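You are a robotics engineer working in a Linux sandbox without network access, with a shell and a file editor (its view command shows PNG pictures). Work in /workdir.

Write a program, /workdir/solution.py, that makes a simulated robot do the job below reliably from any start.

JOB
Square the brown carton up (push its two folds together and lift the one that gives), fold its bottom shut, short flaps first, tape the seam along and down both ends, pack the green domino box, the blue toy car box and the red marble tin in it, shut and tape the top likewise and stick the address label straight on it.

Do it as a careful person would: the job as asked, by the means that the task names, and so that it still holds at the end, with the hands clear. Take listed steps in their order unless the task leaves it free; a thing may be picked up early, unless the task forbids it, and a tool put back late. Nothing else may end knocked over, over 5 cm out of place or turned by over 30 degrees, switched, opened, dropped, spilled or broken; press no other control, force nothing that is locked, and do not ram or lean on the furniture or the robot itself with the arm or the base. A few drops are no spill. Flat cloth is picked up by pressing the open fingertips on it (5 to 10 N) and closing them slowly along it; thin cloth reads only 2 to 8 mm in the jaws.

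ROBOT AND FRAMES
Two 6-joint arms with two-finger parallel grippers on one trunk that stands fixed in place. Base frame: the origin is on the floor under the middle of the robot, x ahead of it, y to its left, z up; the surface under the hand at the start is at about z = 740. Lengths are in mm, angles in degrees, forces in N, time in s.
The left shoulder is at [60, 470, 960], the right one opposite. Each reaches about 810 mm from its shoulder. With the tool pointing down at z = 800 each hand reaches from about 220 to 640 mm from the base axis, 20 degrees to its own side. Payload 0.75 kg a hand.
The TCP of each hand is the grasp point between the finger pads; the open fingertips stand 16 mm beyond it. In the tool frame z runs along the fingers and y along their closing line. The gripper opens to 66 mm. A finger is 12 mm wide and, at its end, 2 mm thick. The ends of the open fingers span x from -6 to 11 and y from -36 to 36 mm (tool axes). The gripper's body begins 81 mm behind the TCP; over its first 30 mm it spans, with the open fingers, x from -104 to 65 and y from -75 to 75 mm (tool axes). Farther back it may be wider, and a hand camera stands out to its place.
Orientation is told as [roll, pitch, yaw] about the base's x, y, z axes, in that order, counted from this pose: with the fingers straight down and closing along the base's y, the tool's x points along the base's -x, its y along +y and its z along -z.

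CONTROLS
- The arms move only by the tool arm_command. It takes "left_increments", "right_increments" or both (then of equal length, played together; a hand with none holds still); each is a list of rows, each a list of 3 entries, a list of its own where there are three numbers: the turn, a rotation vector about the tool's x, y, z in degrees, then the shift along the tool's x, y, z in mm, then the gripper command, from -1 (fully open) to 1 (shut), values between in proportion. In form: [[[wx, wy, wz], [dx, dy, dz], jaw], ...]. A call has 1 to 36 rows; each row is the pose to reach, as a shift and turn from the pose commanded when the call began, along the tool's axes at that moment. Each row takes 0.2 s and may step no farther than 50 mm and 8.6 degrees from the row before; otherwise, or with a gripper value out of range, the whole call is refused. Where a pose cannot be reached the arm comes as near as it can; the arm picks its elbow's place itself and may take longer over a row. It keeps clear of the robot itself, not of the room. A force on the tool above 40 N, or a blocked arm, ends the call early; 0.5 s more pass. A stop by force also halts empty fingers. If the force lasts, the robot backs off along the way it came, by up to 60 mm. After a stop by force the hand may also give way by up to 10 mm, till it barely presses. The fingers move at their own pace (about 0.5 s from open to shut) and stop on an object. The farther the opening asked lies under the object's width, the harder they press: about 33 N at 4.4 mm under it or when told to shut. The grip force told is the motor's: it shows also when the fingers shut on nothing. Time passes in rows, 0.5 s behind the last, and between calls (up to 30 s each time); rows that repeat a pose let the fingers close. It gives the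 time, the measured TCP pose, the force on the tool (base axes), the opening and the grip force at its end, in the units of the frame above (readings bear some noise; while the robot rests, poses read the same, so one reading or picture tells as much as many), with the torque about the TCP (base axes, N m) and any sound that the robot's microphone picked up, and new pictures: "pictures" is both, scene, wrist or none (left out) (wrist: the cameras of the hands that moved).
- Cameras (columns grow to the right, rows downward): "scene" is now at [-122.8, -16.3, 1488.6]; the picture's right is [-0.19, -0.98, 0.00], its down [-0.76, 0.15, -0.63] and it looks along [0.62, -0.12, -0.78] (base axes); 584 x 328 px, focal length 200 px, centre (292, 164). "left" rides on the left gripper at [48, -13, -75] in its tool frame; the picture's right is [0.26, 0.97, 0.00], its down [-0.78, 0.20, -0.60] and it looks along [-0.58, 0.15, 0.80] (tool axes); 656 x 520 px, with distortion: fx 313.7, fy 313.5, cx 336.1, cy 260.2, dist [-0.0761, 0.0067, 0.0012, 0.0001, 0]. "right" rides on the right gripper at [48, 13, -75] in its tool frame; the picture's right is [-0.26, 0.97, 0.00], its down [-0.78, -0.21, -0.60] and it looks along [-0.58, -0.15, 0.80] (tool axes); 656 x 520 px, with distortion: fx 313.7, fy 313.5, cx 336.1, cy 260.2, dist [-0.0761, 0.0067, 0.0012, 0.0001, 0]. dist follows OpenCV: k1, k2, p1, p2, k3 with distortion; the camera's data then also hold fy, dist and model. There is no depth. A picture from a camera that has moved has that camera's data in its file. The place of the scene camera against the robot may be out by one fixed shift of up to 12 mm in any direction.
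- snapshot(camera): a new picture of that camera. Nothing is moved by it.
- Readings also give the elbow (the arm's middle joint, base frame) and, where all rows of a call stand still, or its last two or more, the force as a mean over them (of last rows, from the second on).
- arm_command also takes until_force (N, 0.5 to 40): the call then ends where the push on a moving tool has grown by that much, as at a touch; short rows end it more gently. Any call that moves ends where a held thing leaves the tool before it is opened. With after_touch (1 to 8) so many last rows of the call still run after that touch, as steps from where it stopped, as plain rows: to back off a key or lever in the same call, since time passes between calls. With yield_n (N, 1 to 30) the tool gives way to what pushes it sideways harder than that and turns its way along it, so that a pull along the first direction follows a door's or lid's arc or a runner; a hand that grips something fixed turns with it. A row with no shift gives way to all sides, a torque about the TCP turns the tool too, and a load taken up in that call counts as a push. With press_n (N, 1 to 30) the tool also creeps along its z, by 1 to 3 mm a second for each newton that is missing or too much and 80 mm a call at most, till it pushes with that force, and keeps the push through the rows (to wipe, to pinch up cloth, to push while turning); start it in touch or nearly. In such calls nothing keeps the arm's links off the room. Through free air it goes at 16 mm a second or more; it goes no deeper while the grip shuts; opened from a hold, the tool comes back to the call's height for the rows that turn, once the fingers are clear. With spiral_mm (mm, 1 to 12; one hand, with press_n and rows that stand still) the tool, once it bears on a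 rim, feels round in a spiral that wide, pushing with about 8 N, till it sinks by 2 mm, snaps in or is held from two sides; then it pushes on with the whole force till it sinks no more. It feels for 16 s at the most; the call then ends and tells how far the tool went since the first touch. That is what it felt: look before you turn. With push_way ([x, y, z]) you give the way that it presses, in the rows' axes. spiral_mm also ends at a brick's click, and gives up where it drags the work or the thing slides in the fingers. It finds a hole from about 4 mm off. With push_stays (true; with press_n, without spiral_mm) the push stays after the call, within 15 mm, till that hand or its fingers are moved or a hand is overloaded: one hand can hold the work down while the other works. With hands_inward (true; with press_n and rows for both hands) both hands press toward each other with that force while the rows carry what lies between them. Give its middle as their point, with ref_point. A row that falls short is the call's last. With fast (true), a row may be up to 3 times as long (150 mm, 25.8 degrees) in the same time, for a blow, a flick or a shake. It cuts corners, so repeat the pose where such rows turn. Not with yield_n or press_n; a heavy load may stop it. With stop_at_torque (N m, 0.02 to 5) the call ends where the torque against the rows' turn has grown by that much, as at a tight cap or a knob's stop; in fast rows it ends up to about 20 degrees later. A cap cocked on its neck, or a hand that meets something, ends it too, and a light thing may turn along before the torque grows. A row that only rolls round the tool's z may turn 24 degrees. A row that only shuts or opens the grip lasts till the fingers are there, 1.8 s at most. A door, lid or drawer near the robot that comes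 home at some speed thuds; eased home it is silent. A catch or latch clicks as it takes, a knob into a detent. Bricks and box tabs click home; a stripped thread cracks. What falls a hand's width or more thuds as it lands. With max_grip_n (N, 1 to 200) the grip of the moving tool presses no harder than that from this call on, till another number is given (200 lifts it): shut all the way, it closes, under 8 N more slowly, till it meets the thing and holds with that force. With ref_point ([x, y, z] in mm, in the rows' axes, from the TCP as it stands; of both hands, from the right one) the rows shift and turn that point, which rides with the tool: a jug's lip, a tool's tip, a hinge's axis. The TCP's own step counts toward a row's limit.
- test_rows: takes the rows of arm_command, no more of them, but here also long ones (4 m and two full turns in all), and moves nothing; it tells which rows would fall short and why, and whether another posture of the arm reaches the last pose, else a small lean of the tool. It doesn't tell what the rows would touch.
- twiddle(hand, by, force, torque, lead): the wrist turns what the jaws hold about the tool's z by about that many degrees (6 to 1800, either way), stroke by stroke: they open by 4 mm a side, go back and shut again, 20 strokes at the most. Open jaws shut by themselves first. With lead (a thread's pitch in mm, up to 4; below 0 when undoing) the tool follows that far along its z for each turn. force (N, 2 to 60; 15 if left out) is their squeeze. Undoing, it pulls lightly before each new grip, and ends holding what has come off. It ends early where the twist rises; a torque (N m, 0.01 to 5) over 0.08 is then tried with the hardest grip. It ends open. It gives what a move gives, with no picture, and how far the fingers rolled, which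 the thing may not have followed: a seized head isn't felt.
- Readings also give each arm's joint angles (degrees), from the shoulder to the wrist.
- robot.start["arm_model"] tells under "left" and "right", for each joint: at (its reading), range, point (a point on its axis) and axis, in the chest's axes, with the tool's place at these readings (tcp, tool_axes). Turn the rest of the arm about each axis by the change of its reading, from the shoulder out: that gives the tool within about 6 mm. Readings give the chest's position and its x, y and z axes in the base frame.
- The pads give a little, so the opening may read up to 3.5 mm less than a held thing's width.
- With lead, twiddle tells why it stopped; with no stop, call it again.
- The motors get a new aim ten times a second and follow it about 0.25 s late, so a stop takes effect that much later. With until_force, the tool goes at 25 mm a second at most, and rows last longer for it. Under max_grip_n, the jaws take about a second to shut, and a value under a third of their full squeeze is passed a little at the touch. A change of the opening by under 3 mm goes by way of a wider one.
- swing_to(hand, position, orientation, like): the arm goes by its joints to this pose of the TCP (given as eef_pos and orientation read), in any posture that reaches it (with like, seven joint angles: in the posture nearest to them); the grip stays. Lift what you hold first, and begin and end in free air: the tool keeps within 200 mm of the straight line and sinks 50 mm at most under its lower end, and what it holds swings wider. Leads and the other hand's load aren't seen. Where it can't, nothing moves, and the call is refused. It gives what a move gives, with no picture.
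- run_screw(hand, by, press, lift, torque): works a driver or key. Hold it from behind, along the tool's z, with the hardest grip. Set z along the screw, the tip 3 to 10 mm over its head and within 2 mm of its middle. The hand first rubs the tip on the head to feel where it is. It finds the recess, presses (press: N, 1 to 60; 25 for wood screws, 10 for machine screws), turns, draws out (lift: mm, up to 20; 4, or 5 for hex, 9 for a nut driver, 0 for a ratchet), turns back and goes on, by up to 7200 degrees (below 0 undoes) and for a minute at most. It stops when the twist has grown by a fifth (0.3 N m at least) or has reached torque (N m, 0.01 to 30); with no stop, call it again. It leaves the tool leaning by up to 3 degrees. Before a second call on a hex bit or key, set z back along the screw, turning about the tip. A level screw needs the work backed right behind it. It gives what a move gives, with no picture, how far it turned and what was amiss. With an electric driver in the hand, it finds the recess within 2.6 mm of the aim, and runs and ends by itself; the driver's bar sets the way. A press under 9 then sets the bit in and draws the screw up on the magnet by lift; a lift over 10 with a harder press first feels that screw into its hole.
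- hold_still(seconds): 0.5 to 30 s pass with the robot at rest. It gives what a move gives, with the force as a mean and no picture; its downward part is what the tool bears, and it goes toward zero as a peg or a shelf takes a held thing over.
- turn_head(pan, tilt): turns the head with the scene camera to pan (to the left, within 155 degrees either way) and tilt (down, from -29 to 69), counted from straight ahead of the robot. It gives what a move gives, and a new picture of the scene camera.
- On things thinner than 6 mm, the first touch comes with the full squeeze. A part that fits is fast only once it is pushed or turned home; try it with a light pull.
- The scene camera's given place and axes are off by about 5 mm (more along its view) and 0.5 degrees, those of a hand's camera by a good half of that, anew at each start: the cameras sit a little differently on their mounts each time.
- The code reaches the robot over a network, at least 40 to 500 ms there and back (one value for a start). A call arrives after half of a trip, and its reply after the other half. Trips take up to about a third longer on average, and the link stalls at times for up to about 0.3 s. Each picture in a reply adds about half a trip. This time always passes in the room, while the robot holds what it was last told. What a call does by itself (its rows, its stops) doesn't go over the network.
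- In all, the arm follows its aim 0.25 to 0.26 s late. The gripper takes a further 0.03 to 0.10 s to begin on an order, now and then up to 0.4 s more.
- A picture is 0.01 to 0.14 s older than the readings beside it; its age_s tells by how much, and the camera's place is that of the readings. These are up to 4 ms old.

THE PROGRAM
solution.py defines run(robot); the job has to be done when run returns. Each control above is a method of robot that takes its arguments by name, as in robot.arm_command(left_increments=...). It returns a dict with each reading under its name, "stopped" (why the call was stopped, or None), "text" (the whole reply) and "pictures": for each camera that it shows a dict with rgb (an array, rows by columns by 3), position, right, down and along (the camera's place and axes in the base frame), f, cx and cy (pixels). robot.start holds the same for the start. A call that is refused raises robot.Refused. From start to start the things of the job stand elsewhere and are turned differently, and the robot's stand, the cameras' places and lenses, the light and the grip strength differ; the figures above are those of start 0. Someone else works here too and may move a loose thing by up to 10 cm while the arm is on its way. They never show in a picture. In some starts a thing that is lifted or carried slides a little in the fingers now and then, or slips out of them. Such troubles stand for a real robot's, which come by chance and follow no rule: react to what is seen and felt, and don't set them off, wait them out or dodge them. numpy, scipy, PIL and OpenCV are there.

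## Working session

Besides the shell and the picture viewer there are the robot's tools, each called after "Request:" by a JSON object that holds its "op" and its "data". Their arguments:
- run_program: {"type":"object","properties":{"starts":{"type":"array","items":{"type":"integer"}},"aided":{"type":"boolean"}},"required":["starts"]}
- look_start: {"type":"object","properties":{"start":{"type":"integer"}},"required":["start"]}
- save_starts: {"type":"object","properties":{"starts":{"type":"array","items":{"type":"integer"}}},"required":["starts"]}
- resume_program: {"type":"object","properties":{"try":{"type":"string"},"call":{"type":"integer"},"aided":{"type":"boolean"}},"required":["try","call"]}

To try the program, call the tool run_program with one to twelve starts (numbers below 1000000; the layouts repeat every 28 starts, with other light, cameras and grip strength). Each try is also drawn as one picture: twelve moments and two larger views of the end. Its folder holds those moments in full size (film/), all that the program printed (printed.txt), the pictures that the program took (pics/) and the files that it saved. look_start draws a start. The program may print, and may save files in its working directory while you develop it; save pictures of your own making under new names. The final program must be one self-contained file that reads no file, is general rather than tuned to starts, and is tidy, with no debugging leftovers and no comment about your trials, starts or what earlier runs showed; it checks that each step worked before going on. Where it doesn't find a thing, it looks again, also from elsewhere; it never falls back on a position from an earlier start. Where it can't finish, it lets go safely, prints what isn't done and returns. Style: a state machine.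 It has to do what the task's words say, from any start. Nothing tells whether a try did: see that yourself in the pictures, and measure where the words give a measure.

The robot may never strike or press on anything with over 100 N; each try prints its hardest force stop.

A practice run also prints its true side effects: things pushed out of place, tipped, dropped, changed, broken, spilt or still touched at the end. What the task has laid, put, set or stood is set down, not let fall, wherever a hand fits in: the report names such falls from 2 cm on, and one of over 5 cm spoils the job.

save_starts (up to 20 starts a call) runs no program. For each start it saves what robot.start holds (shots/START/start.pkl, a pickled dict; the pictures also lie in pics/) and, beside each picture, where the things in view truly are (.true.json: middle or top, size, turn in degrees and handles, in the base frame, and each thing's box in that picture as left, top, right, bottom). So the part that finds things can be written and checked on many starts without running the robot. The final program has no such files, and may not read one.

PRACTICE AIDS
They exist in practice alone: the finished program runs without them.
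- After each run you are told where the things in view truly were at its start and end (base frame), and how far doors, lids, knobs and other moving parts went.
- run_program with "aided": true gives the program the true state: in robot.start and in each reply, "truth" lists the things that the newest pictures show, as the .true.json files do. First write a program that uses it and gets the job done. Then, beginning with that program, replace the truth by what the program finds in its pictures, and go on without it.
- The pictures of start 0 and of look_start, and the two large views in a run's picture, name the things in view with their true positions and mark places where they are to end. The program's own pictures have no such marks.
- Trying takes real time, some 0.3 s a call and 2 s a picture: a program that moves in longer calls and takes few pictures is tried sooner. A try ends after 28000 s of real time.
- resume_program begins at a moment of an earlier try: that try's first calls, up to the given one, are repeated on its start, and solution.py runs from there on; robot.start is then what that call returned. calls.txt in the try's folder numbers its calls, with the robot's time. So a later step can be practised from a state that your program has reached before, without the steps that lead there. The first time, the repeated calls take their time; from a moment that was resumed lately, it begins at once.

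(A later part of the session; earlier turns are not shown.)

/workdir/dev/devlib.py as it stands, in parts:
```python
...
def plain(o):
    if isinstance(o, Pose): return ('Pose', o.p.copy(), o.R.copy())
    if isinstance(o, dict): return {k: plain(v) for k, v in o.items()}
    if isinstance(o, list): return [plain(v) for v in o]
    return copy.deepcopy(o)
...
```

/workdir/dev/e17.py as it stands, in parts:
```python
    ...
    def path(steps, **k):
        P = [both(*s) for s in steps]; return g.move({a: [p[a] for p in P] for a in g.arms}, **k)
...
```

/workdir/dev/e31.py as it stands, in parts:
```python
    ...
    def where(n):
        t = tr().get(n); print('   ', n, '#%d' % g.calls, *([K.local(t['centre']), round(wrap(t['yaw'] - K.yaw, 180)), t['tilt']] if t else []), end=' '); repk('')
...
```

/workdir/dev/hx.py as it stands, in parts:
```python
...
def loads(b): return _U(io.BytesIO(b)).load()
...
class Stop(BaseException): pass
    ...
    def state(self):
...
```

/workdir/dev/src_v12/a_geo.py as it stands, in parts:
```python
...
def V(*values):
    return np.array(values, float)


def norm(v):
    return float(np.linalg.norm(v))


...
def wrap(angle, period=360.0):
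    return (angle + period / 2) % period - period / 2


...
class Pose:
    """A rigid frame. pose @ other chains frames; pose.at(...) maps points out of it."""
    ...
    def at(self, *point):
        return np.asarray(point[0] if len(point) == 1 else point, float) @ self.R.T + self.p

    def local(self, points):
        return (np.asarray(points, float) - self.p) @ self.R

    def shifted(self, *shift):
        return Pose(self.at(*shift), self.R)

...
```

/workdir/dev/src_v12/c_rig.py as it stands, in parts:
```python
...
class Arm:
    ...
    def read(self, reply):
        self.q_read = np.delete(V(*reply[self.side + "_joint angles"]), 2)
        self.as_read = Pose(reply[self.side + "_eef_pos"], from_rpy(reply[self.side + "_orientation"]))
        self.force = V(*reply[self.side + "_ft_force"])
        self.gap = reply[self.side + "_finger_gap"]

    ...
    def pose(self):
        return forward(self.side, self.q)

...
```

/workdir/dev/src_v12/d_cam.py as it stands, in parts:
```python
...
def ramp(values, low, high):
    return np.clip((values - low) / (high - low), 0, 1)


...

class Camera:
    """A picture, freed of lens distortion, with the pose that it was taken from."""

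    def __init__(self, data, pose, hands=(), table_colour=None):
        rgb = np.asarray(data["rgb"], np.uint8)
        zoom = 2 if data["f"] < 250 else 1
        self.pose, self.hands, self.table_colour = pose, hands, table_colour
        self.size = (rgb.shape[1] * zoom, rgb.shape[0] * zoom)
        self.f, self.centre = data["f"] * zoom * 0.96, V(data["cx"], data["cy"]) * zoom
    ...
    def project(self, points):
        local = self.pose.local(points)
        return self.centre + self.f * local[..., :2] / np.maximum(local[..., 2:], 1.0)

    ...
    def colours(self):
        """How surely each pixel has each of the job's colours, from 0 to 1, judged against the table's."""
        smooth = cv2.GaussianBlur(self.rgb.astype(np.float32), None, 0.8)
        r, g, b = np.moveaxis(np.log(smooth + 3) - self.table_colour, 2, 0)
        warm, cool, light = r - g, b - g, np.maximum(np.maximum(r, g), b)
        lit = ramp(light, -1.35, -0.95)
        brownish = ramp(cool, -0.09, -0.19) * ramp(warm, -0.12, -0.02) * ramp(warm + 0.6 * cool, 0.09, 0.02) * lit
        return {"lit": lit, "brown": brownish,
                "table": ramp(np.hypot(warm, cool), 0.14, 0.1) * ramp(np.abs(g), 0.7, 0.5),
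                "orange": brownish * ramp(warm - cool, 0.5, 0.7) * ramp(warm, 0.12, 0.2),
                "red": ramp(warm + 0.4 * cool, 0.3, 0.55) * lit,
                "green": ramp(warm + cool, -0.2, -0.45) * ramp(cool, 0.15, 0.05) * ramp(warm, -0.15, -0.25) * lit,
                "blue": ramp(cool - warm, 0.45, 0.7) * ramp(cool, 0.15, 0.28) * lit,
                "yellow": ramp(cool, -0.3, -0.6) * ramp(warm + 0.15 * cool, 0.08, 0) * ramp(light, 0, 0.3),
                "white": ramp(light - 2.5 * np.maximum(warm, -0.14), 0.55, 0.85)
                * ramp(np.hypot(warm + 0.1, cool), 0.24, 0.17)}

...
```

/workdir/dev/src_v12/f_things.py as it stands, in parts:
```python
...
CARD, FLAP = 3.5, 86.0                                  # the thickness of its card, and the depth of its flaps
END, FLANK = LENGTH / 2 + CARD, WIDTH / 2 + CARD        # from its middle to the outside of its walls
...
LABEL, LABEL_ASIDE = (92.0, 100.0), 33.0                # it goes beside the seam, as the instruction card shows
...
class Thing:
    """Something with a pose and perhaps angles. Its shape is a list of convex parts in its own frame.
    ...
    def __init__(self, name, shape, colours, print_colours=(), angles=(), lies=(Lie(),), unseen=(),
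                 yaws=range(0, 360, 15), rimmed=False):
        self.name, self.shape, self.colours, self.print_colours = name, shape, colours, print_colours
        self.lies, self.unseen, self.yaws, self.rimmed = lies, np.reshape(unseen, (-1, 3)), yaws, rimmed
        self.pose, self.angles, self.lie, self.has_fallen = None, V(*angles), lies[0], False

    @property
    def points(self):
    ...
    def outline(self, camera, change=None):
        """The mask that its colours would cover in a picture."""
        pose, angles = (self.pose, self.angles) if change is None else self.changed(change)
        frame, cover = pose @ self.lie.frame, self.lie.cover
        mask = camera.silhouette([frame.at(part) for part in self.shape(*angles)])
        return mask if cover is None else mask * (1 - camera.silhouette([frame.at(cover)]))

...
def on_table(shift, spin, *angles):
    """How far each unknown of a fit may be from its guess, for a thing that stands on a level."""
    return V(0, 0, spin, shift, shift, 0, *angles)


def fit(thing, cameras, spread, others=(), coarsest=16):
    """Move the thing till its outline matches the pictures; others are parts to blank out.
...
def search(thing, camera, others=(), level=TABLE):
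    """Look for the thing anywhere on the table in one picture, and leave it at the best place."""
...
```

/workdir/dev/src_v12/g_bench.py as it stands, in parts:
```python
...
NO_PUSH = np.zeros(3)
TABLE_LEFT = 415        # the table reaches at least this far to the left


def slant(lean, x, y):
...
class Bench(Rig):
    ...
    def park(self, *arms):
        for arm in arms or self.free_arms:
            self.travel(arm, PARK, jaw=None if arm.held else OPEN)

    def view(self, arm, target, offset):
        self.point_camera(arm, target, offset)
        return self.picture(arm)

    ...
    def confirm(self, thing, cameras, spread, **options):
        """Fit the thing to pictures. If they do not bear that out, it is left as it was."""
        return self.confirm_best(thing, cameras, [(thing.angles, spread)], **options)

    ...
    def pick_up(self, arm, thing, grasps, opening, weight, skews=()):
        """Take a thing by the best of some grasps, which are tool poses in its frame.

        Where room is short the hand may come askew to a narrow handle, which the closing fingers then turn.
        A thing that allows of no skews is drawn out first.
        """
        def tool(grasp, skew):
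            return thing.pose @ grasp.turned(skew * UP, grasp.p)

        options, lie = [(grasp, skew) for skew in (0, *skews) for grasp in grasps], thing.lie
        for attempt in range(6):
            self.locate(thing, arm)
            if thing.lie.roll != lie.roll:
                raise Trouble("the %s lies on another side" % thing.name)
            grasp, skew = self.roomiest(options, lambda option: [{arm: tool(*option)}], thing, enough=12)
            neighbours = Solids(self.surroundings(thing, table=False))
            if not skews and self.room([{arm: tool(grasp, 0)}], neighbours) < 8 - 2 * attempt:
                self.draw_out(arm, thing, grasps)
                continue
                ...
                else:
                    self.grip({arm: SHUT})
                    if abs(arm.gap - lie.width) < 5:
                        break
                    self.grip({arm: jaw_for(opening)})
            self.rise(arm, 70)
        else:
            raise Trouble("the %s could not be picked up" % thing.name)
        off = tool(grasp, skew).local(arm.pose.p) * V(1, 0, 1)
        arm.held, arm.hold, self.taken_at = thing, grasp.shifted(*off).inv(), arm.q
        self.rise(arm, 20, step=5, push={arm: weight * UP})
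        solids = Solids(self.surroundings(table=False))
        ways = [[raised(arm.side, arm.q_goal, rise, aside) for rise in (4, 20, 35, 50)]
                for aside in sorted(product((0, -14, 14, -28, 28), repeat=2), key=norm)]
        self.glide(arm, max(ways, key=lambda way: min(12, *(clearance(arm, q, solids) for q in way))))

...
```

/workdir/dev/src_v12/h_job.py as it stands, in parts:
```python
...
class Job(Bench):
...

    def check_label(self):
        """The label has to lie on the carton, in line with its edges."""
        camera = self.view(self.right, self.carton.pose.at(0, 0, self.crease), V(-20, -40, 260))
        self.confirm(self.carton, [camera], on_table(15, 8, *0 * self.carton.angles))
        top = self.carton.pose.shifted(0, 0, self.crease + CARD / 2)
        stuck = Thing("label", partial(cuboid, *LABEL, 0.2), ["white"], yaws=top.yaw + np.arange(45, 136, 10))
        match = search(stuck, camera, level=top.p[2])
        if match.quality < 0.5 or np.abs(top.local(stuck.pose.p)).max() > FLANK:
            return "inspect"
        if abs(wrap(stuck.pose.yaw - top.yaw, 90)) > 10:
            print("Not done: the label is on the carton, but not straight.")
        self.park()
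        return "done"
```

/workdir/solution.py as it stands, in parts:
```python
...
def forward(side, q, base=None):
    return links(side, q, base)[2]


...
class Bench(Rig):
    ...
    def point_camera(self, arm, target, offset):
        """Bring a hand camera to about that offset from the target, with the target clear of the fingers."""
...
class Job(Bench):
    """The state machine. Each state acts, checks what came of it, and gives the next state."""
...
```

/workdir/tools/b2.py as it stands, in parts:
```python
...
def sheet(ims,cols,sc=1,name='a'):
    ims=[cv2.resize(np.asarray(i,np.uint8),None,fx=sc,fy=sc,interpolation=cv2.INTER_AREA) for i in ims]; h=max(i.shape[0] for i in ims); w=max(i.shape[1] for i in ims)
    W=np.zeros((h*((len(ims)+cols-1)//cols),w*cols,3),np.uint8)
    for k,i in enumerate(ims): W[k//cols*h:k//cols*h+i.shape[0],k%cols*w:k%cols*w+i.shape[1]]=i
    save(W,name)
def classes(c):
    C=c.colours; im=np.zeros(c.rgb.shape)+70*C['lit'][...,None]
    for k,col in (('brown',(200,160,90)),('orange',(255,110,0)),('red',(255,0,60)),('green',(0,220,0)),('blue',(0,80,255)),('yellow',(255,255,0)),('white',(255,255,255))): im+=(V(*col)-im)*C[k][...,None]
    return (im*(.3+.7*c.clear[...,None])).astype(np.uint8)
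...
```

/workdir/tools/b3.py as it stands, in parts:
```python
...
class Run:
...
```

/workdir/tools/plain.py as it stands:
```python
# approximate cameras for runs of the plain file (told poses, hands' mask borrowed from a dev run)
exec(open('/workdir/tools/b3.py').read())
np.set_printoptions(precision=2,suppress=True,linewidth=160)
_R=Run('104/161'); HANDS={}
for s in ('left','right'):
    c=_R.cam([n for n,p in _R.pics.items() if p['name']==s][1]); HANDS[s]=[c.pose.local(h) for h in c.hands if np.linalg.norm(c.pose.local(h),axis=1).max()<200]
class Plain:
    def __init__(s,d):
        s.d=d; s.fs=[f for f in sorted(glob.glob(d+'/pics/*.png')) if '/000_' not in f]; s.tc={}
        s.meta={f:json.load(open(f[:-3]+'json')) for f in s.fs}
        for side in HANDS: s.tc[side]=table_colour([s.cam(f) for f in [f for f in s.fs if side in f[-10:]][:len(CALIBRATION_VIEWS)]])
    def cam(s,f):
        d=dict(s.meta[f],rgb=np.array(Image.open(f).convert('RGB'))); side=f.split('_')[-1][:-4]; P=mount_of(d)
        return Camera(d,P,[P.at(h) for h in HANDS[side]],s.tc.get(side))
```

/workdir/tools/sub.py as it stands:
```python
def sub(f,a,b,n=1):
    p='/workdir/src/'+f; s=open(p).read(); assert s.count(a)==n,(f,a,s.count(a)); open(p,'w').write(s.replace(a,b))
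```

View /workdir/view/a.png

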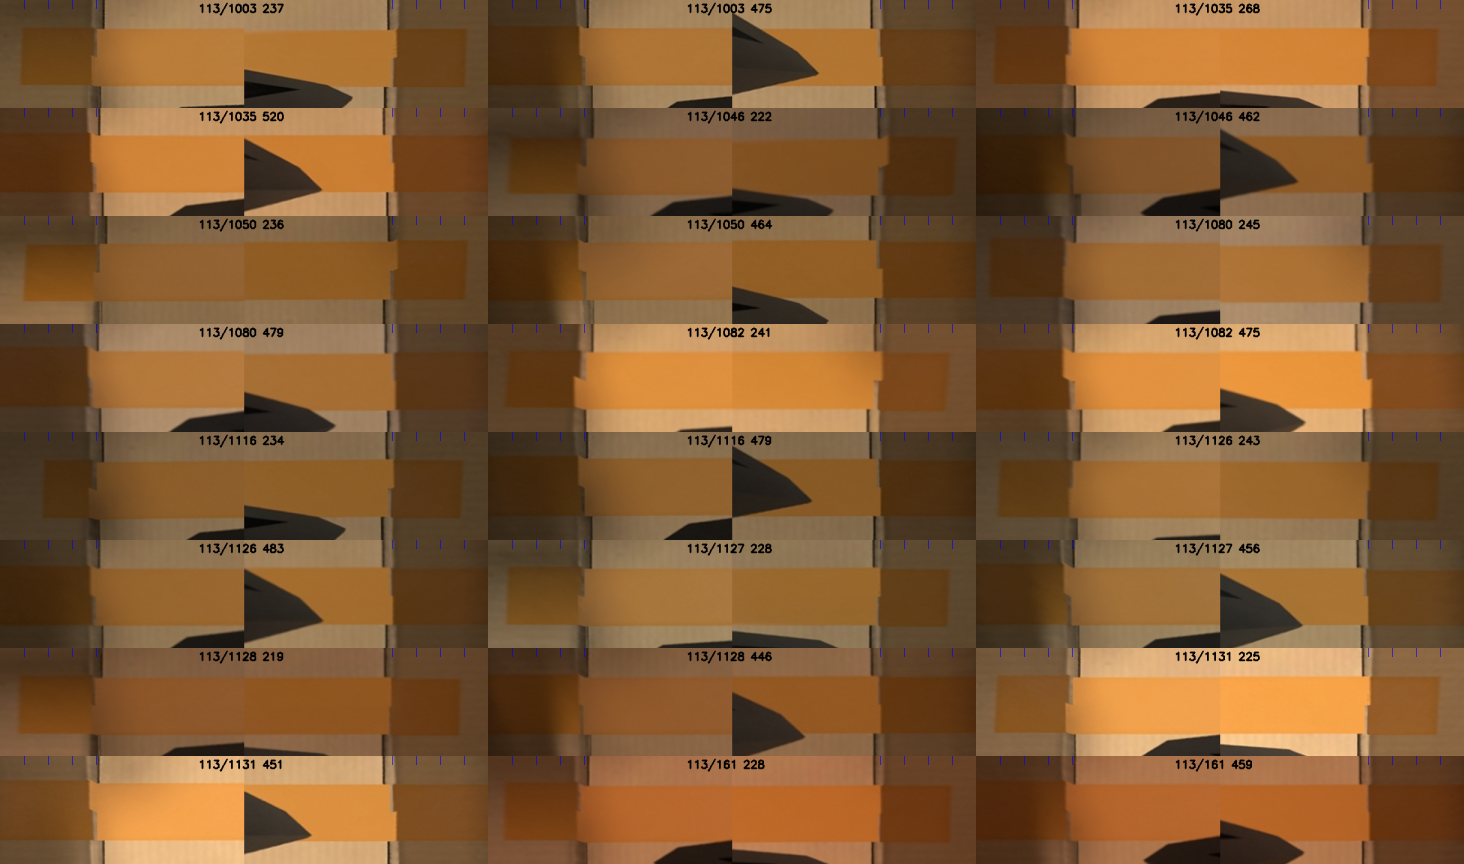

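```bash
cd /workdir && cat > /tmp/t11.py <<'E'
exec(open('/workdir/tools/plain.py').read())
ims=[]
for s in (1082,1131,1035,161):
    R=Run('113/%d'%s); n=[n for n,p in R.pics.items() if 'check_label' in p['where']][0]; c=R.cam(n); ims+=[c.rgb,classes(c)]; print(s,np.exp(c.table_colour)-3)
sheet(ims,4,.55)
R=Run('113/1127')
for f in R.fits:
    if b'tape gun' in f['after']: a=loads(f['after']); print(f['n'],f['by'],a.pose.p,'%.0f'%a.pose.yaw)
E
python3 /tmp/t11.py; grep -n "def fetch_gun" -A22 src/h_job.py; grep -n "def lift_fold" -A40 src/h_job.py
```

```text
1082 [128.47 102.    84.8 ]
1131 [137.82 117.   103.09]
1035 [120.54  94.    79.22]
161 [97.1  68.   55.18]
158 confirm [ 522.53 -446.37  740.  ] -9
170 confirm [ 520.61 -446.32  740.  ] -9
174 has_moved [ 522.44 -447.49  740.  ] -10
185 confirm [ 548.   -161.02 1104.65] 149
384 confirm [ 529.73 -461.45  740.  ] -27
398 confirm [ 529.14 -461.46  740.  ] -27
404 has_moved [ 529.09 -461.36  740.  ] -27
414 confirm [ 545.12 -173.43 1029.05] 146
505:    def fetch_gun(self):
506-        """Pick the gun up. Its weight turns it in the fingers, so set its angle against the carton's wall."""
507-        right = self.right
508-
509-        def grasp(lean):
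510-            return Pose((-38, -17, 19), axes(slant(lean, 1, 0), x=V(1, 0, 0)))
511-
512-        def by_wall(away, rise=0):
513-            return self.gun_at(80, self.crease - 30 + rise, 105, -FLANK - ROLLER[2] - away)
514-
515-        self.pick_up(right, self.gun, [grasp(42), grasp(36)], 44, GUN_WEIGHT, (6, -6, 12, -12, 18, -18))
516-        self.travel(right, by_wall(55), by_wall(0))
517-        right.hold = grasp(32).inv()
518-        self.move({right: by_wall(0)}, step=10, spin=3)
519-        self.move({right: [by_wall(25), by_wall(25, 70)]})
520-        return "tape"
521-
522-    def tape(self):
523-        """Roll tape up the far wall, along the seam and down the near wall, and cut it by pitching the gun."""
524-        left, right, carton, tool = self.left, self.right, self.carton.pose, self.gun_at
525-        top, wall = self.crease + CARD / 2, END + ROLLER_RADIUS
526-        foot, riding = top - TAPE_TAIL, top + ROLLER_RADIUS
527-
182:    def lift_fold(self, start, last, overlap, most_force):
183-        """Push the two folds together and lift the one that gives. Gives the hands' poses, by the angle."""
184-        left, right, first, along = self.left, self.right, self.carton.pose, self.carton.pose.R[:, 0]
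185-        holds = {left: self.behind_fold, right: partial(self.on_fold, overlap=overlap)}
186-
187-        def slid(share, angle):
188-            """The tube slides along as it opens, so that the left hand has room to lean."""
189-            return first.shifted(share * WIDTH * (cosd(start) - cosd(min(angle, 88))), 0, 0)
190-
191-        spots = {arm: self.roomiest(FOLD_SPOTS, lambda across: [{arm: holds[arm](first, start, 8, across)}],
192-                                    self.carton, enough=10) for arm in self.arms}
193-        slide = self.roomiest(sorted((0.15, 0.3, 0.45, 0.6, 0.75), reverse=not self.attempt),
194-                              lambda share: [{left: self.behind_fold(slid(share, 88), 88, 0, spots[left])}],
195-                              self.carton)
196-        tube = partial(slid, slide * (start < 60))
197-
198-        def hands(angle, away=0, rise=0):
199-            return {arm: holds[arm](tube(angle), angle, away, spots[arm]) + rise * UP for arm in self.arms}
200-
201-        def squeeze(angle):
202-            force = min(np.interp(angle, (9, 18, 25, 32, 40, 55, 70, 80), (29, 22, 16, 12, 9, 6, 4, 3)), most_force)
203-            return {left: force * along - np.interp(angle, (25, 40), (7, 0)) * UP, right: -force * along}
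204-
205-        for arm in self.arms:
206-            self.travel(arm, *(stage[arm] for stage in (hands(start, 10, 70), hands(start), hands(last))),
207-                        jaw=SHUT if arm is left else OPEN)
208-        self.move(hands(start, 10, 22))
209-        self.settle(left, right, within=1.5)
210-        self.check_carton()
211-        self.move(hands(start, 10), step=5)
212-        self.settle(right, within=1)
213-        self.move(hands(start, -3), step=4)
214-        self.press(squeeze(start), rows=6)
215-        stops = [start] + [angle for angle in (9, 18, 25, 32, 40, 55, 70, 88) if start < angle <= last]
216-        for lower, upper in zip(stops, stops[1:]):
217-            self.move([hands((lower + upper) / 2), hands(upper)], step=7, spin=4, push=squeeze(upper))
218-        self.expect(tube(last), last)
219-        return hands
220-
221-    def let_fold_down(self, hands, first, last):
222-        along = self.carton.pose.R[:, 0]
```

View /workdir/view/a.png

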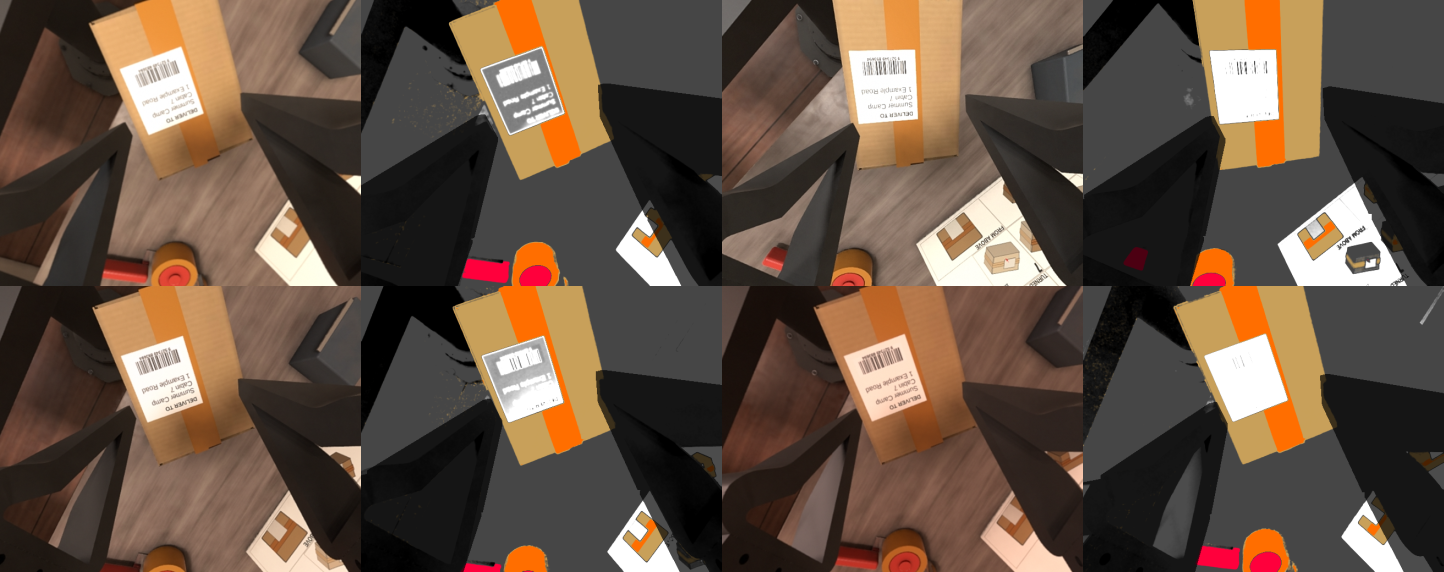

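```bash
cd /workdir && python3 - <<'E'
import sys; sys.path.insert(0,'tools')
from sub import sub
sub('d_cam.py','class Camera:','''def whiteness(logs, clipped):
    """How surely pixels show paper. A channel that is clipped may be as bright as paper would need."""
    paper = np.float32((-0.1, 0, 0))[:, None, None]
    r, g, b = logs = np.where(clipped, (logs - paper).max(0) + paper, logs)
    bright = ramp(logs.max(0) - 2.5 * np.maximum(r - g, -0.14), 0.55, 0.85)
    return bright * ramp(np.hypot(r - g - paper[0], b - g), 0.24, 0.17)


class Camera:''')
sub('d_cam.py','r, g, b = np.moveaxis(np.log(smooth','r, g, b = logs = np.moveaxis(np.log(smooth')
sub('d_cam.py','''"white": ramp(light - 2.5 * np.maximum(warm, -0.14), 0.55, 0.85)
                * ramp(np.hypot(warm + 0.1, cool), 0.24, 0.17)}''','''"white": whiteness(logs, np.moveaxis(smooth > 248, 2, 0))}''')
s=open('src/h_job.py').read(); a=s[s.index('    def check_label'):]
sub('h_job.py',a,'''    def check_label(self):
        """The label has to lie on the carton, in line with its edges."""
        for offset in (V(-20, -40, 260), V(-90, -130, 240), V(60, -150, 260)):
            camera = self.view(self.right, self.carton.pose.at(0, 0, self.crease), offset)
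            self.confirm(self.carton, [camera], on_table(15, 8, *0 * self.carton.angles))
            top = self.carton.pose.shifted(0, 0, self.crease + CARD / 2)
            stuck = Thing("label", partial(cuboid, *LABEL, 0.2), ["white"], yaws=top.yaw + np.arange(45, 136, 10))
            match = search(stuck, camera, level=top.p[2])
            if match.quality > 0.5 and np.abs(top.local(stuck.pose.p)).max() < FLANK:
                if abs(wrap(stuck.pose.yaw - top.yaw, 90)) > 10:
                    print("Not done: the label is on the carton, but not straight.")
                self.park()
                return "done"
        return "inspect"
''')
sub('f_things.py','''V(*angles), lies[0], False
''','''V(*angles), lies[0], False
        self.skewed = 0     # how far the closing fingers have turned it, in all
''')
sub('g_bench.py','''        options, lie = [(grasp, skew) for skew in (0, *skews) for grasp in grasps], thing.lie
''','''        options = [(grasp, skew) for skew in (0, *skews) for grasp in grasps if abs(thing.skewed + skew) <= MOST_SKEW]
        lie = thing.lie
''')
sub('g_bench.py','''        off = tool(grasp, skew).local(arm.pose.p) * V(1, 0, 1)
''','''        thing.skewed += skew
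        off = tool(grasp, skew).local(arm.pose.p) * V(1, 0, 1)
''')
sub('g_bench.py','''this far to the left
''','''this far to the left
MOST_SKEW = 18          # how far a tool may be turned from how it was found
''')
E
grep -n "pick_up(" src/*.py | cut -c1-150; cat src/y_run.py | sed -n 1,30p
cat > /tmp/t12.py <<'E'
exec(open('/workdir/tools/plain.py').read())
for d in sorted(glob.glob('/workdir/runs/113_*')+glob.glob('/workdir/runs/104_*')+glob.glob('/workdir/runs/097_start8')+glob.glob('/workdir/runs/097_start24')):
    R=Run(d.split('/')[-1].replace('_start','/')); o=[]
    for n,t in R.T.items():
        w=t['where']; F=norm(t['arms']['left']['force'])
        if 'lift_fold' in w and F>19: o.append('%s%s%.0f/%.0f'%(w[0],'p' if 'press' in w else '',F,norm(t['arms']['right']['force'])))
    print(d[-13:],*o[:12])
E
python3 /tmp/t12.py
```

```text
src/g_bench.py:151:    def pick_up(self, arm, thing, grasps, opening, weight, skews=()):
src/h_job.py:480:        self.pick_up(right, gun, grasps, 66, GUN_WEIGHT, (6, -6, 12, -12))
src/h_job.py:515:        self.pick_up(right, self.gun, [grasp(42), grasp(36)], 44, GUN_WEIGHT, (6, -6, 12, -12, 18, -18))
src/h_job.py:623:        self.pick_up(arm, thing, grasps, 66, 1.5)

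    # ------------------------------------------------------------ running the states

    def recover(self):
        self.back_off()
        if self.crease == UPRIGHT and self.to_pack and not self.to_pack[0].thing.pose:
            return "check_packed"
        return self.after_trouble

    def not_done(self):
        """The parts of the job that are still open."""
        bottom_up = self.crease == BOTTOM_UP
        parts = [("squaring the carton", self.carton.shape is lying_carton),
                 ("shutting and taping its bottom", bottom_up and not self.taped),
                 *(("packing the " + packing.thing.name, True) for packing in self.to_pack),
                 ("shutting and taping its top", bottom_up or not self.taped), ("sticking the label on", True)]
        return ", ".join(name for name, is_open in parts if is_open)

    def work(self, state):
        """Go from state to state till the job is done, or till a step has been tried too often."""
        visits = Counter()
        troubles = Trouble, self.robot.Refused, ValueError, cv2.error      # the last two where a picture is of no use
        while state != "done":
            step = state, self.crease, len(self.to_pack)
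            self.attempt, visits[step] = visits[step], visits[step] + 1
            if self.attempt >= MOST_TRIES.get(state, 5):
                with suppress(*troubles):
                    self.back_off()
                print("Not done:", self.not_done())
                return
s/097_start24 lp29/25 l27/18 l31/15 l28/12 l27/8 sp30/24 s23/14 s25/9
ns/097_start8 lp30/23 l30/15 l29/10 l24/7 sp38/24 s27/13 s28/7 sp24/13
/104_start161 lp28/23 l20/17 l30/15 l27/11 l28/7 sp27/21 s27/13 s29/7 s26/6
/104_start164 lp31/22 l21/17 l32/15 l27/11 l25/8 sp32/23 s26/11 s33/8 s19/5
/104_start165 lp32/23 l30/15 l28/10 l22/7 sp27/21 s21/14 s28/7 s23/6
/104_start166 lp32/23 l21/16 l28/16 l32/10 l22/7 sp24/20 s30/12 s27/8
113_start1003 lp32/24 l23/17 l28/16 l31/11 l24/7 sp28/23 s24/12 s29/6 s20/5
113_start1035 l20/3 lp37/22 l26/17 l21/12 s21/3 sp23/22 s26/14
113_start1046 lp31/25 l27/15 l27/11 l23/7 sp30/23 s24/15 s26/8 s20/6
113_start1050 lp33/22 l22/17 l30/16 l31/11 sp27/24 s28/6 s21/6
113_start1080 lp27/22 l26/17 l19/12 sp27/22 s25/13 s25/10
113_start1082 lp24/22 l25/15 l32/10 l26/8 sp27/21 s29/12 s34/8 s23/6
113_start1116 lp30/24 l33/16 l29/11 l29/7 sp29/25 s31/14 s31/7
113_start1126 lp27/20 l20/17 l30/14 l29/11 l26/8 sp32/21 s29/14 s30/8 s23/6
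113_start1127 lp29/22 l20/17 l30/15 l27/11 l23/7 sp30/22 s26/13 s26/7
113_start1128 lp32/23 l30/15 l28/12 l26/6 sp32/24 s26/11 s28/7 s23/5
113_start1131 lp26/24 l27/14 l27/11 s23/3 s19/3 sp27/23 s27/14 s23/6
/113_start161 lp28/22 l19/17 l31/17 l29/10 l22/8 sp28/22 s25/12 s29/8 s20/7
```

```bash
cd /workdir && cat > /tmp/t13.py <<'E'
# scores of the logged fits under still more extreme gains and casts
exec(open('/workdir/tools/plain.py').read())
cv2.setNumThreads(1)
from multiprocessing import Pool
def job(a):
    s,gain=a; R=Run('113/%d'%s); Q={}
    def cam(n):
        c=R.cam(n); c.rgb=np.clip(c.rgb*V(*gain),0,255).astype(np.uint8); c.table_colour=np.log((np.exp(c.table_colour)-3)*V(*gain)+3).astype(np.float32); return c
    for f in R.fits:
        if f['match'][0]<.6 or f['match'][1]<.3 or not f['coarsest']: continue
        t=loads(f['after']); w=R.pics[f['pics'][0]]['where'].split(':')[0].split()[0]
        q=fit(t,[cam(n) for n in f['pics']],f['spread'],f['others'],0).quality; Q[t.name]=min(Q.get(t.name,(9,)),(q,f['match'][0],w[:9],f['n']))
    n=[n for n,p in R.pics.items() if 'check_label' in p['where']][0]; top=Pose(*R.T[n]['things']['carton'][:2]).shifted(0,0,104.75)
    m=search(Thing("label", partial(cuboid, *LABEL, 0.2), ["white"], yaws=top.yaw + np.arange(45, 136, 10)),cam(n),level=top.p[2])
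    n=[n for n,p in R.pics.items() if 'survey' in p['where']][0]; lab=Thing("label", label, ["white"], yaws=range(-130, -45, 10)); m2=search(lab,cam(n))
    return '%d %s stuck %.2f survey %.2f %s | '%(s,gain,m.quality,m2.quality,lab.pose.p[:2].round())+' '.join('%s %.2f(%.2f %s %d)'%(k[:6],*v) if v[0]<.72 else '%s %.2f'%(k[:6],v[0]) for k,v in Q.items())
with Pool(2) as p:
    for r in p.imap(job,[(1082,(1,1,1)),(1035,(1,1,1)),(1082,(1.15,1.15,1.15)),(1131,(1.15,1.15,1.15)),(1035,(1.25,1.1,1.02)),(1131,(1,1.15,1.25)),(161,(1.35,1.35,1.35)),(1126,(1.4,1.4,1.4)),(1128,(.7,.7,.7)),(1050,(.7,.75,.8))]): print(r)
E
time python3 /tmp/t13.py
```

```text
1082 (1, 1, 1) stuck 1.00 survey 0.85 [619. 192.] | carton 0.79 tape g 0.83 marble 0.78 domino 1.00 toy ca 0.96 label 0.99
1035 (1, 1, 1) stuck 1.00 survey 0.83 [630. 142.] | carton 0.65(0.65 square 122) tape g 0.84 domino 1.00 label 0.99 toy ca 0.90 marble 0.86
1082 (1.15, 1.15, 1.15) stuck 1.00 survey 0.84 [618. 191.] | carton 0.79 tape g 0.68(0.83 fetch_gun 420) marble 0.79 domino 1.00 toy ca 0.96 label 0.99
1131 (1.15, 1.15, 1.15) stuck 1.00 survey 1.00 [597. 233.] | carton 0.82 tape g 0.71(0.85 fetch_gun 171) domino 1.00 toy ca 0.87 label 0.99 marble 0.92
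1035 (1.25, 1.1, 1.02) stuck 1.00 survey 0.69 [629. 140.] | carton 0.33(0.67 square 97) tape g 0.84 domino 1.00 label 0.99 toy ca 0.90 marble 0.87
1131 (1, 1.15, 1.25) stuck 0.99 survey 0.96 [597. 232.] | carton 0.82 tape g 0.83 domino 1.00 toy ca 0.86 label 0.99 marble 0.94
161 (1.35, 1.35, 1.35) stuck 1.00 survey 1.00 [625. 196.] | carton 0.75 tape g 0.84 marble 0.91 domino 1.00 toy ca 0.98 label 0.99
1126 (1.4, 1.4, 1.4) stuck 1.00 survey 1.00 [619. 193.] | carton 0.77 tape g 0.85 marble 0.87 domino 1.00 toy ca 0.99 label 0.99
1128 (0.7, 0.7, 0.7) stuck 1.00 survey 1.00 [473. 138.] | carton 0.75 tape g 0.82 domino 1.00 toy ca 1.00 label 0.99 marble 0.90
1050 (0.7, 0.75, 0.8) stuck 1.00 survey 1.00 [630. 223.] | carton 0.75 tape g 0.82 domino 1.00 toy ca 0.98 label 0.99 marble 0.95
real	0m39.319s
user	1m2.130s
sys	0m5.856s
```

```bash
cd /workdir && cat > /tmp/t14.py <<'E'
exec(open('/workdir/tools/plain.py').read())
ims=[]
for r,n,gain in (('113/1035',97,(1,1,1)),('113/1035',97,(1.25,1.1,1.02)),('113/1080',110,(1,1,1))):
    R=Run(r); f=[f for f in R.fits if f['n']==n][0]; c=R.cam(f['pics'][0]); t=loads(f['after']); print(r,np.exp(c.table_colour)-3,t.angles,f['match'])
    c.rgb=np.clip(c.rgb*V(*gain),0,255).astype(np.uint8); c.table_colour=np.log((np.exp(c.table_colour)-3)*V(*gain)+3).astype(np.float32)
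    x,y=c.project(t.middle).astype(int); k=np.s_[max(y-110,0):y+110,x-130:x+130]
    ims+=[c.rgb[k],outline(classes(c),t.outline(c))[k]]
sheet(ims[::2]+ims[1::2],3,1.8)
E
python3 /tmp/t14.py; grep "== square\|== stand_up" runs/113_start1035/printed.txt | cut -c1-160
```

```text
113/1035 [150.   107.    85.18] [87.07] (np.float64(0.6721818306446056), np.float64(0.7448979591836735))
113/1035 [150.   107.    85.18] [87.07] (np.float64(0.6721818306446056), np.float64(0.7448979591836735))
113/1080 [105.5   90.    85.35] [87.46] (np.float64(0.6968788792983405), np.float64(0.8316660254892677))
#80 t157 == square [ 499 -113] -93 [9] | truth 
#113 t222 == square [ 499 -183] -92 [81] | truth 
#138 t280 == stand_up [ 500 -181] -91 [87] | truth 
```

View /workdir/view/a.png

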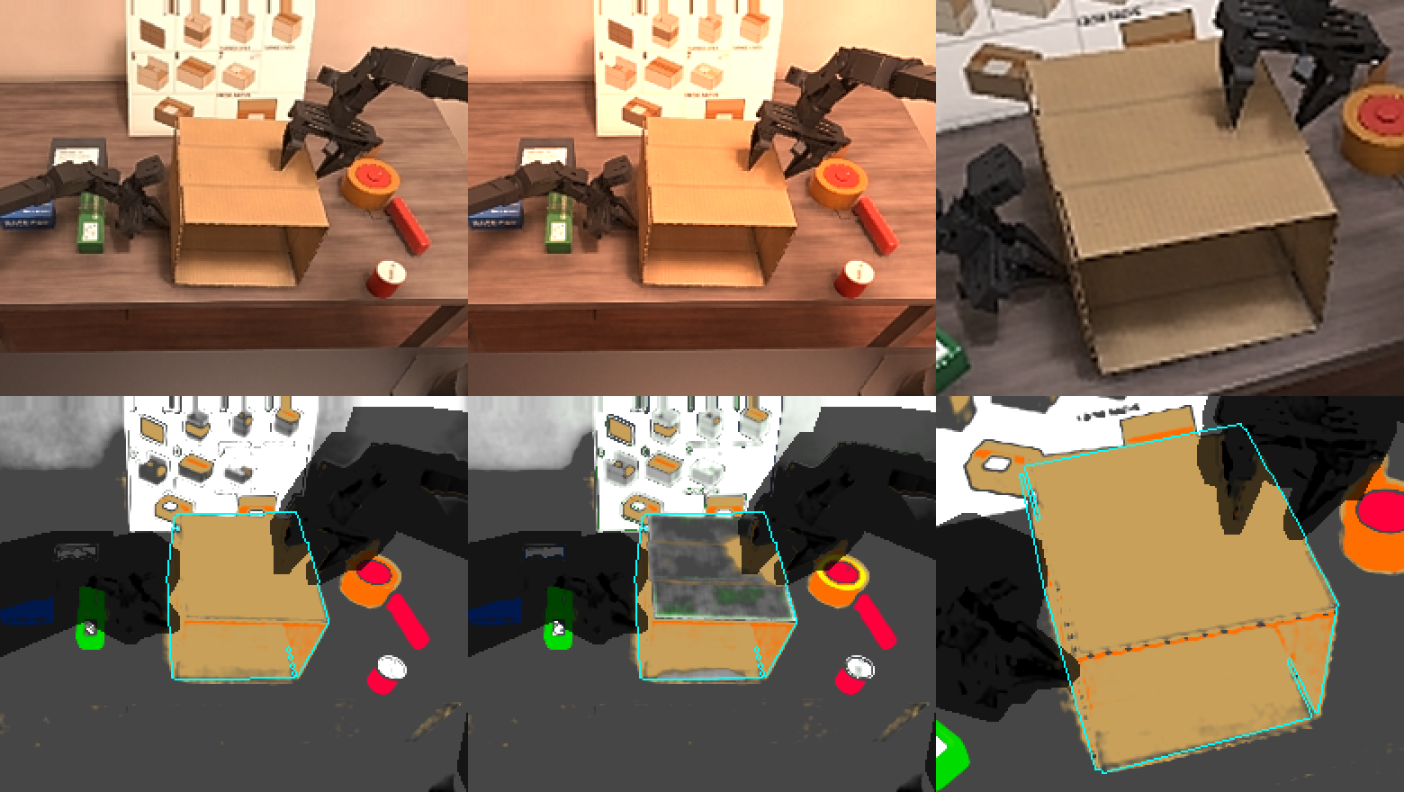

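```bash
cd /workdir && python3 - <<'E'
import sys; sys.path.insert(0,'tools')
from sub import sub
sub('d_cam.py','''        lit = ramp(light, -1.35, -0.95)
''','''        clipped = np.moveaxis(smooth > 248, 2, 0)
        warm = np.where(clipped[0], np.maximum(warm, -0.3 * cool), warm)    # there may be more red than it reads
        lit = ramp(light, -1.35, -0.95)
''')
sub('d_cam.py','whiteness(logs, np.moveaxis(smooth > 248, 2, 0))','whiteness(logs, clipped)')
E
python3 /tmp/t13.py; tools/mk final; awk 'length>120' solution.py; python3 -m pyflakes solution.py 2>&1 | head -3; diff dev/final_102.py solution.py | grep -c '^[<>]'; grep -n "def whiteness" -B6 -A8 solution.py; grep -n "def colours" -A18 solution.py
cat > /tmp/t15.py <<'E'
# the further views of check_label have to be within reach
exec(open('/workdir/tools/plain.py').read())
for s in (1082,1003,1116):
    R=Run('113/%d'%s); k=[n for n in sorted(R.hist) if n<=[n for n,p in R.pics.items() if 'check_label' in p['where']][0]][-1]
    J=Job.__new__(Job); J.__dict__.update(R.state(k)['job']); J.travel=lambda arm,q,**k: print(s,(forward(arm.side,q)@arm.mount).p-J.carton.pose.at(0,0,J.crease))
    for o in (V(-20, -40, 260), V(-90, -130, 240), V(60, -150, 260)): J.point_camera(J.right,J.carton.pose.at(0,0,J.crease),o)
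E
python3 /tmp/t15.py 2>&1 | tail -9
```

```text
1082 (1, 1, 1) stuck 1.00 survey 0.85 [619. 192.] | carton 0.79 tape g 0.83 marble 0.78 domino 1.00 toy ca 0.96 label 0.99
1035 (1, 1, 1) stuck 1.00 survey 0.83 [630. 142.] | carton 0.65(0.65 square 122) tape g 0.84 domino 1.00 label 0.99 toy ca 0.90 marble 0.86
1082 (1.15, 1.15, 1.15) stuck 1.00 survey 0.84 [618. 191.] | carton 0.79 tape g 0.83 marble 0.79 domino 1.00 toy ca 0.96 label 0.99
1131 (1.15, 1.15, 1.15) stuck 1.00 survey 1.00 [597. 233.] | carton 0.82 tape g 0.82 domino 1.00 toy ca 0.87 label 0.99 marble 0.92
1035 (1.25, 1.1, 1.02) stuck 1.00 survey 0.69 [629. 140.] | carton 0.65(0.65 square 122) tape g 0.84 domino 1.00 label 0.99 toy ca 0.90 marble 0.87
1131 (1, 1.15, 1.25) stuck 0.99 survey 0.96 [597. 232.] | carton 0.82 tape g 0.83 domino 1.00 toy ca 0.86 label 0.99 marble 0.94
161 (1.35, 1.35, 1.35) stuck 1.00 survey 1.00 [625. 196.] | carton 0.75 tape g 0.84 marble 0.91 domino 1.00 toy ca 0.98 label 0.99
1126 (1.4, 1.4, 1.4) stuck 1.00 survey 1.00 [619. 193.] | carton 0.77 tape g 0.85 marble 0.87 domino 1.00 toy ca 0.99 label 0.99
1128 (0.7, 0.7, 0.7) stuck 1.00 survey 1.00 [473. 138.] | carton 0.75 tape g 0.82 domino 1.00 toy ca 1.00 label 0.99 marble 0.90
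1050 (0.7, 0.75, 0.8) stuck 1.00 survey 1.00 [630. 223.] | carton 0.75 tape g 0.82 domino 1.00 toy ca 0.98 label 0.99 marble 0.95
built 18:38:42
python3.13: No module named pyflakes
93
672-
673-
674-def closed(mask):
675-    return cv2.morphologyEx(mask, cv2.MORPH_CLOSE, np.ones((5, 5), np.uint8))
676-
677-
678:def whiteness(logs, clipped):
679-    """How surely pixels show paper. A channel that is clipped may be as bright as paper would need."""
680-    paper = np.float32((-0.1, 0, 0))[:, None, None]
681-    r, g, b = logs = np.where(clipped, (logs - paper).max(0) + paper, logs)
682-    bright = ramp(logs.max(0) - 2.5 * np.maximum(r - g, -0.14), 0.55, 0.85)
683-    return bright * ramp(np.hypot(r - g - paper[0], b - g), 0.24, 0.17)
684-
685-
686-class Camera:
734:    def colours(self):
735-        """How surely each pixel has each of the job's colours, from 0 to 1, judged against the table's."""
736-        smooth = cv2.GaussianBlur(self.rgb.astype(np.float32), None, 0.8)
737-        r, g, b = logs = np.moveaxis(np.log(smooth + 3) - self.table_colour, 2, 0)
738-        warm, cool, light = r - g, b - g, np.maximum(np.maximum(r, g), b)
739-        clipped = np.moveaxis(smooth > 248, 2, 0)
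740-        warm = np.where(clipped[0], np.maximum(warm, -0.3 * cool), warm)    # there may be more red than it reads
741-        lit = ramp(light, -1.35, -0.95)
742-        brownish = ramp(cool, -0.09, -0.19) * ramp(warm, -0.12, -0.02) * ramp(warm + 0.6 * cool, 0.09, 0.02) * lit
743-        return {"lit": lit, "brown": brownish,
744-                "table": ramp(np.hypot(warm, cool), 0.14, 0.1) * ramp(np.abs(g), 0.7, 0.5),
745-                "orange": brownish * ramp(warm - cool, 0.5, 0.7) * ramp(warm, 0.12, 0.2),
746-                "red": ramp(warm + 0.4 * cool, 0.3, 0.55) * lit,
747-                "green": ramp(warm + cool, -0.2, -0.45) * ramp(cool, 0.15, 0.05) * ramp(warm, -0.15, -0.25) * lit,
748-                "blue": ramp(cool - warm, 0.45, 0.7) * ramp(cool, 0.15, 0.28) * lit,
749-                "yellow": ramp(cool, -0.3, -0.6) * ramp(warm + 0.15 * cool, 0.08, 0) * ramp(light, 0, 0.3),
750-                "white": whiteness(logs, clipped)}
751-
752-    def share(self, colour, points):
1082 [-20. -40. 260.]
1082 [ -90. -130.  240.]
1082 [  60. -150.  260.]
1003 [-20. -40. 260.]
1003 [ -90. -130.  240.]
1003 [  60. -150.  260.]
1116 [-20. -40. 260.]
1116 [ -90. -130.  240.]
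1116 [  60. -150.  260.]
```

```bash
cd /workdir && cp solution.py dev/final_114.py && rm -rf dev/src_v13 && cp -r src dev/src_v13 && md5sum solution.py
```

```text
a285ec8ed4191a46e698c9e84091fe04  solution.py
```

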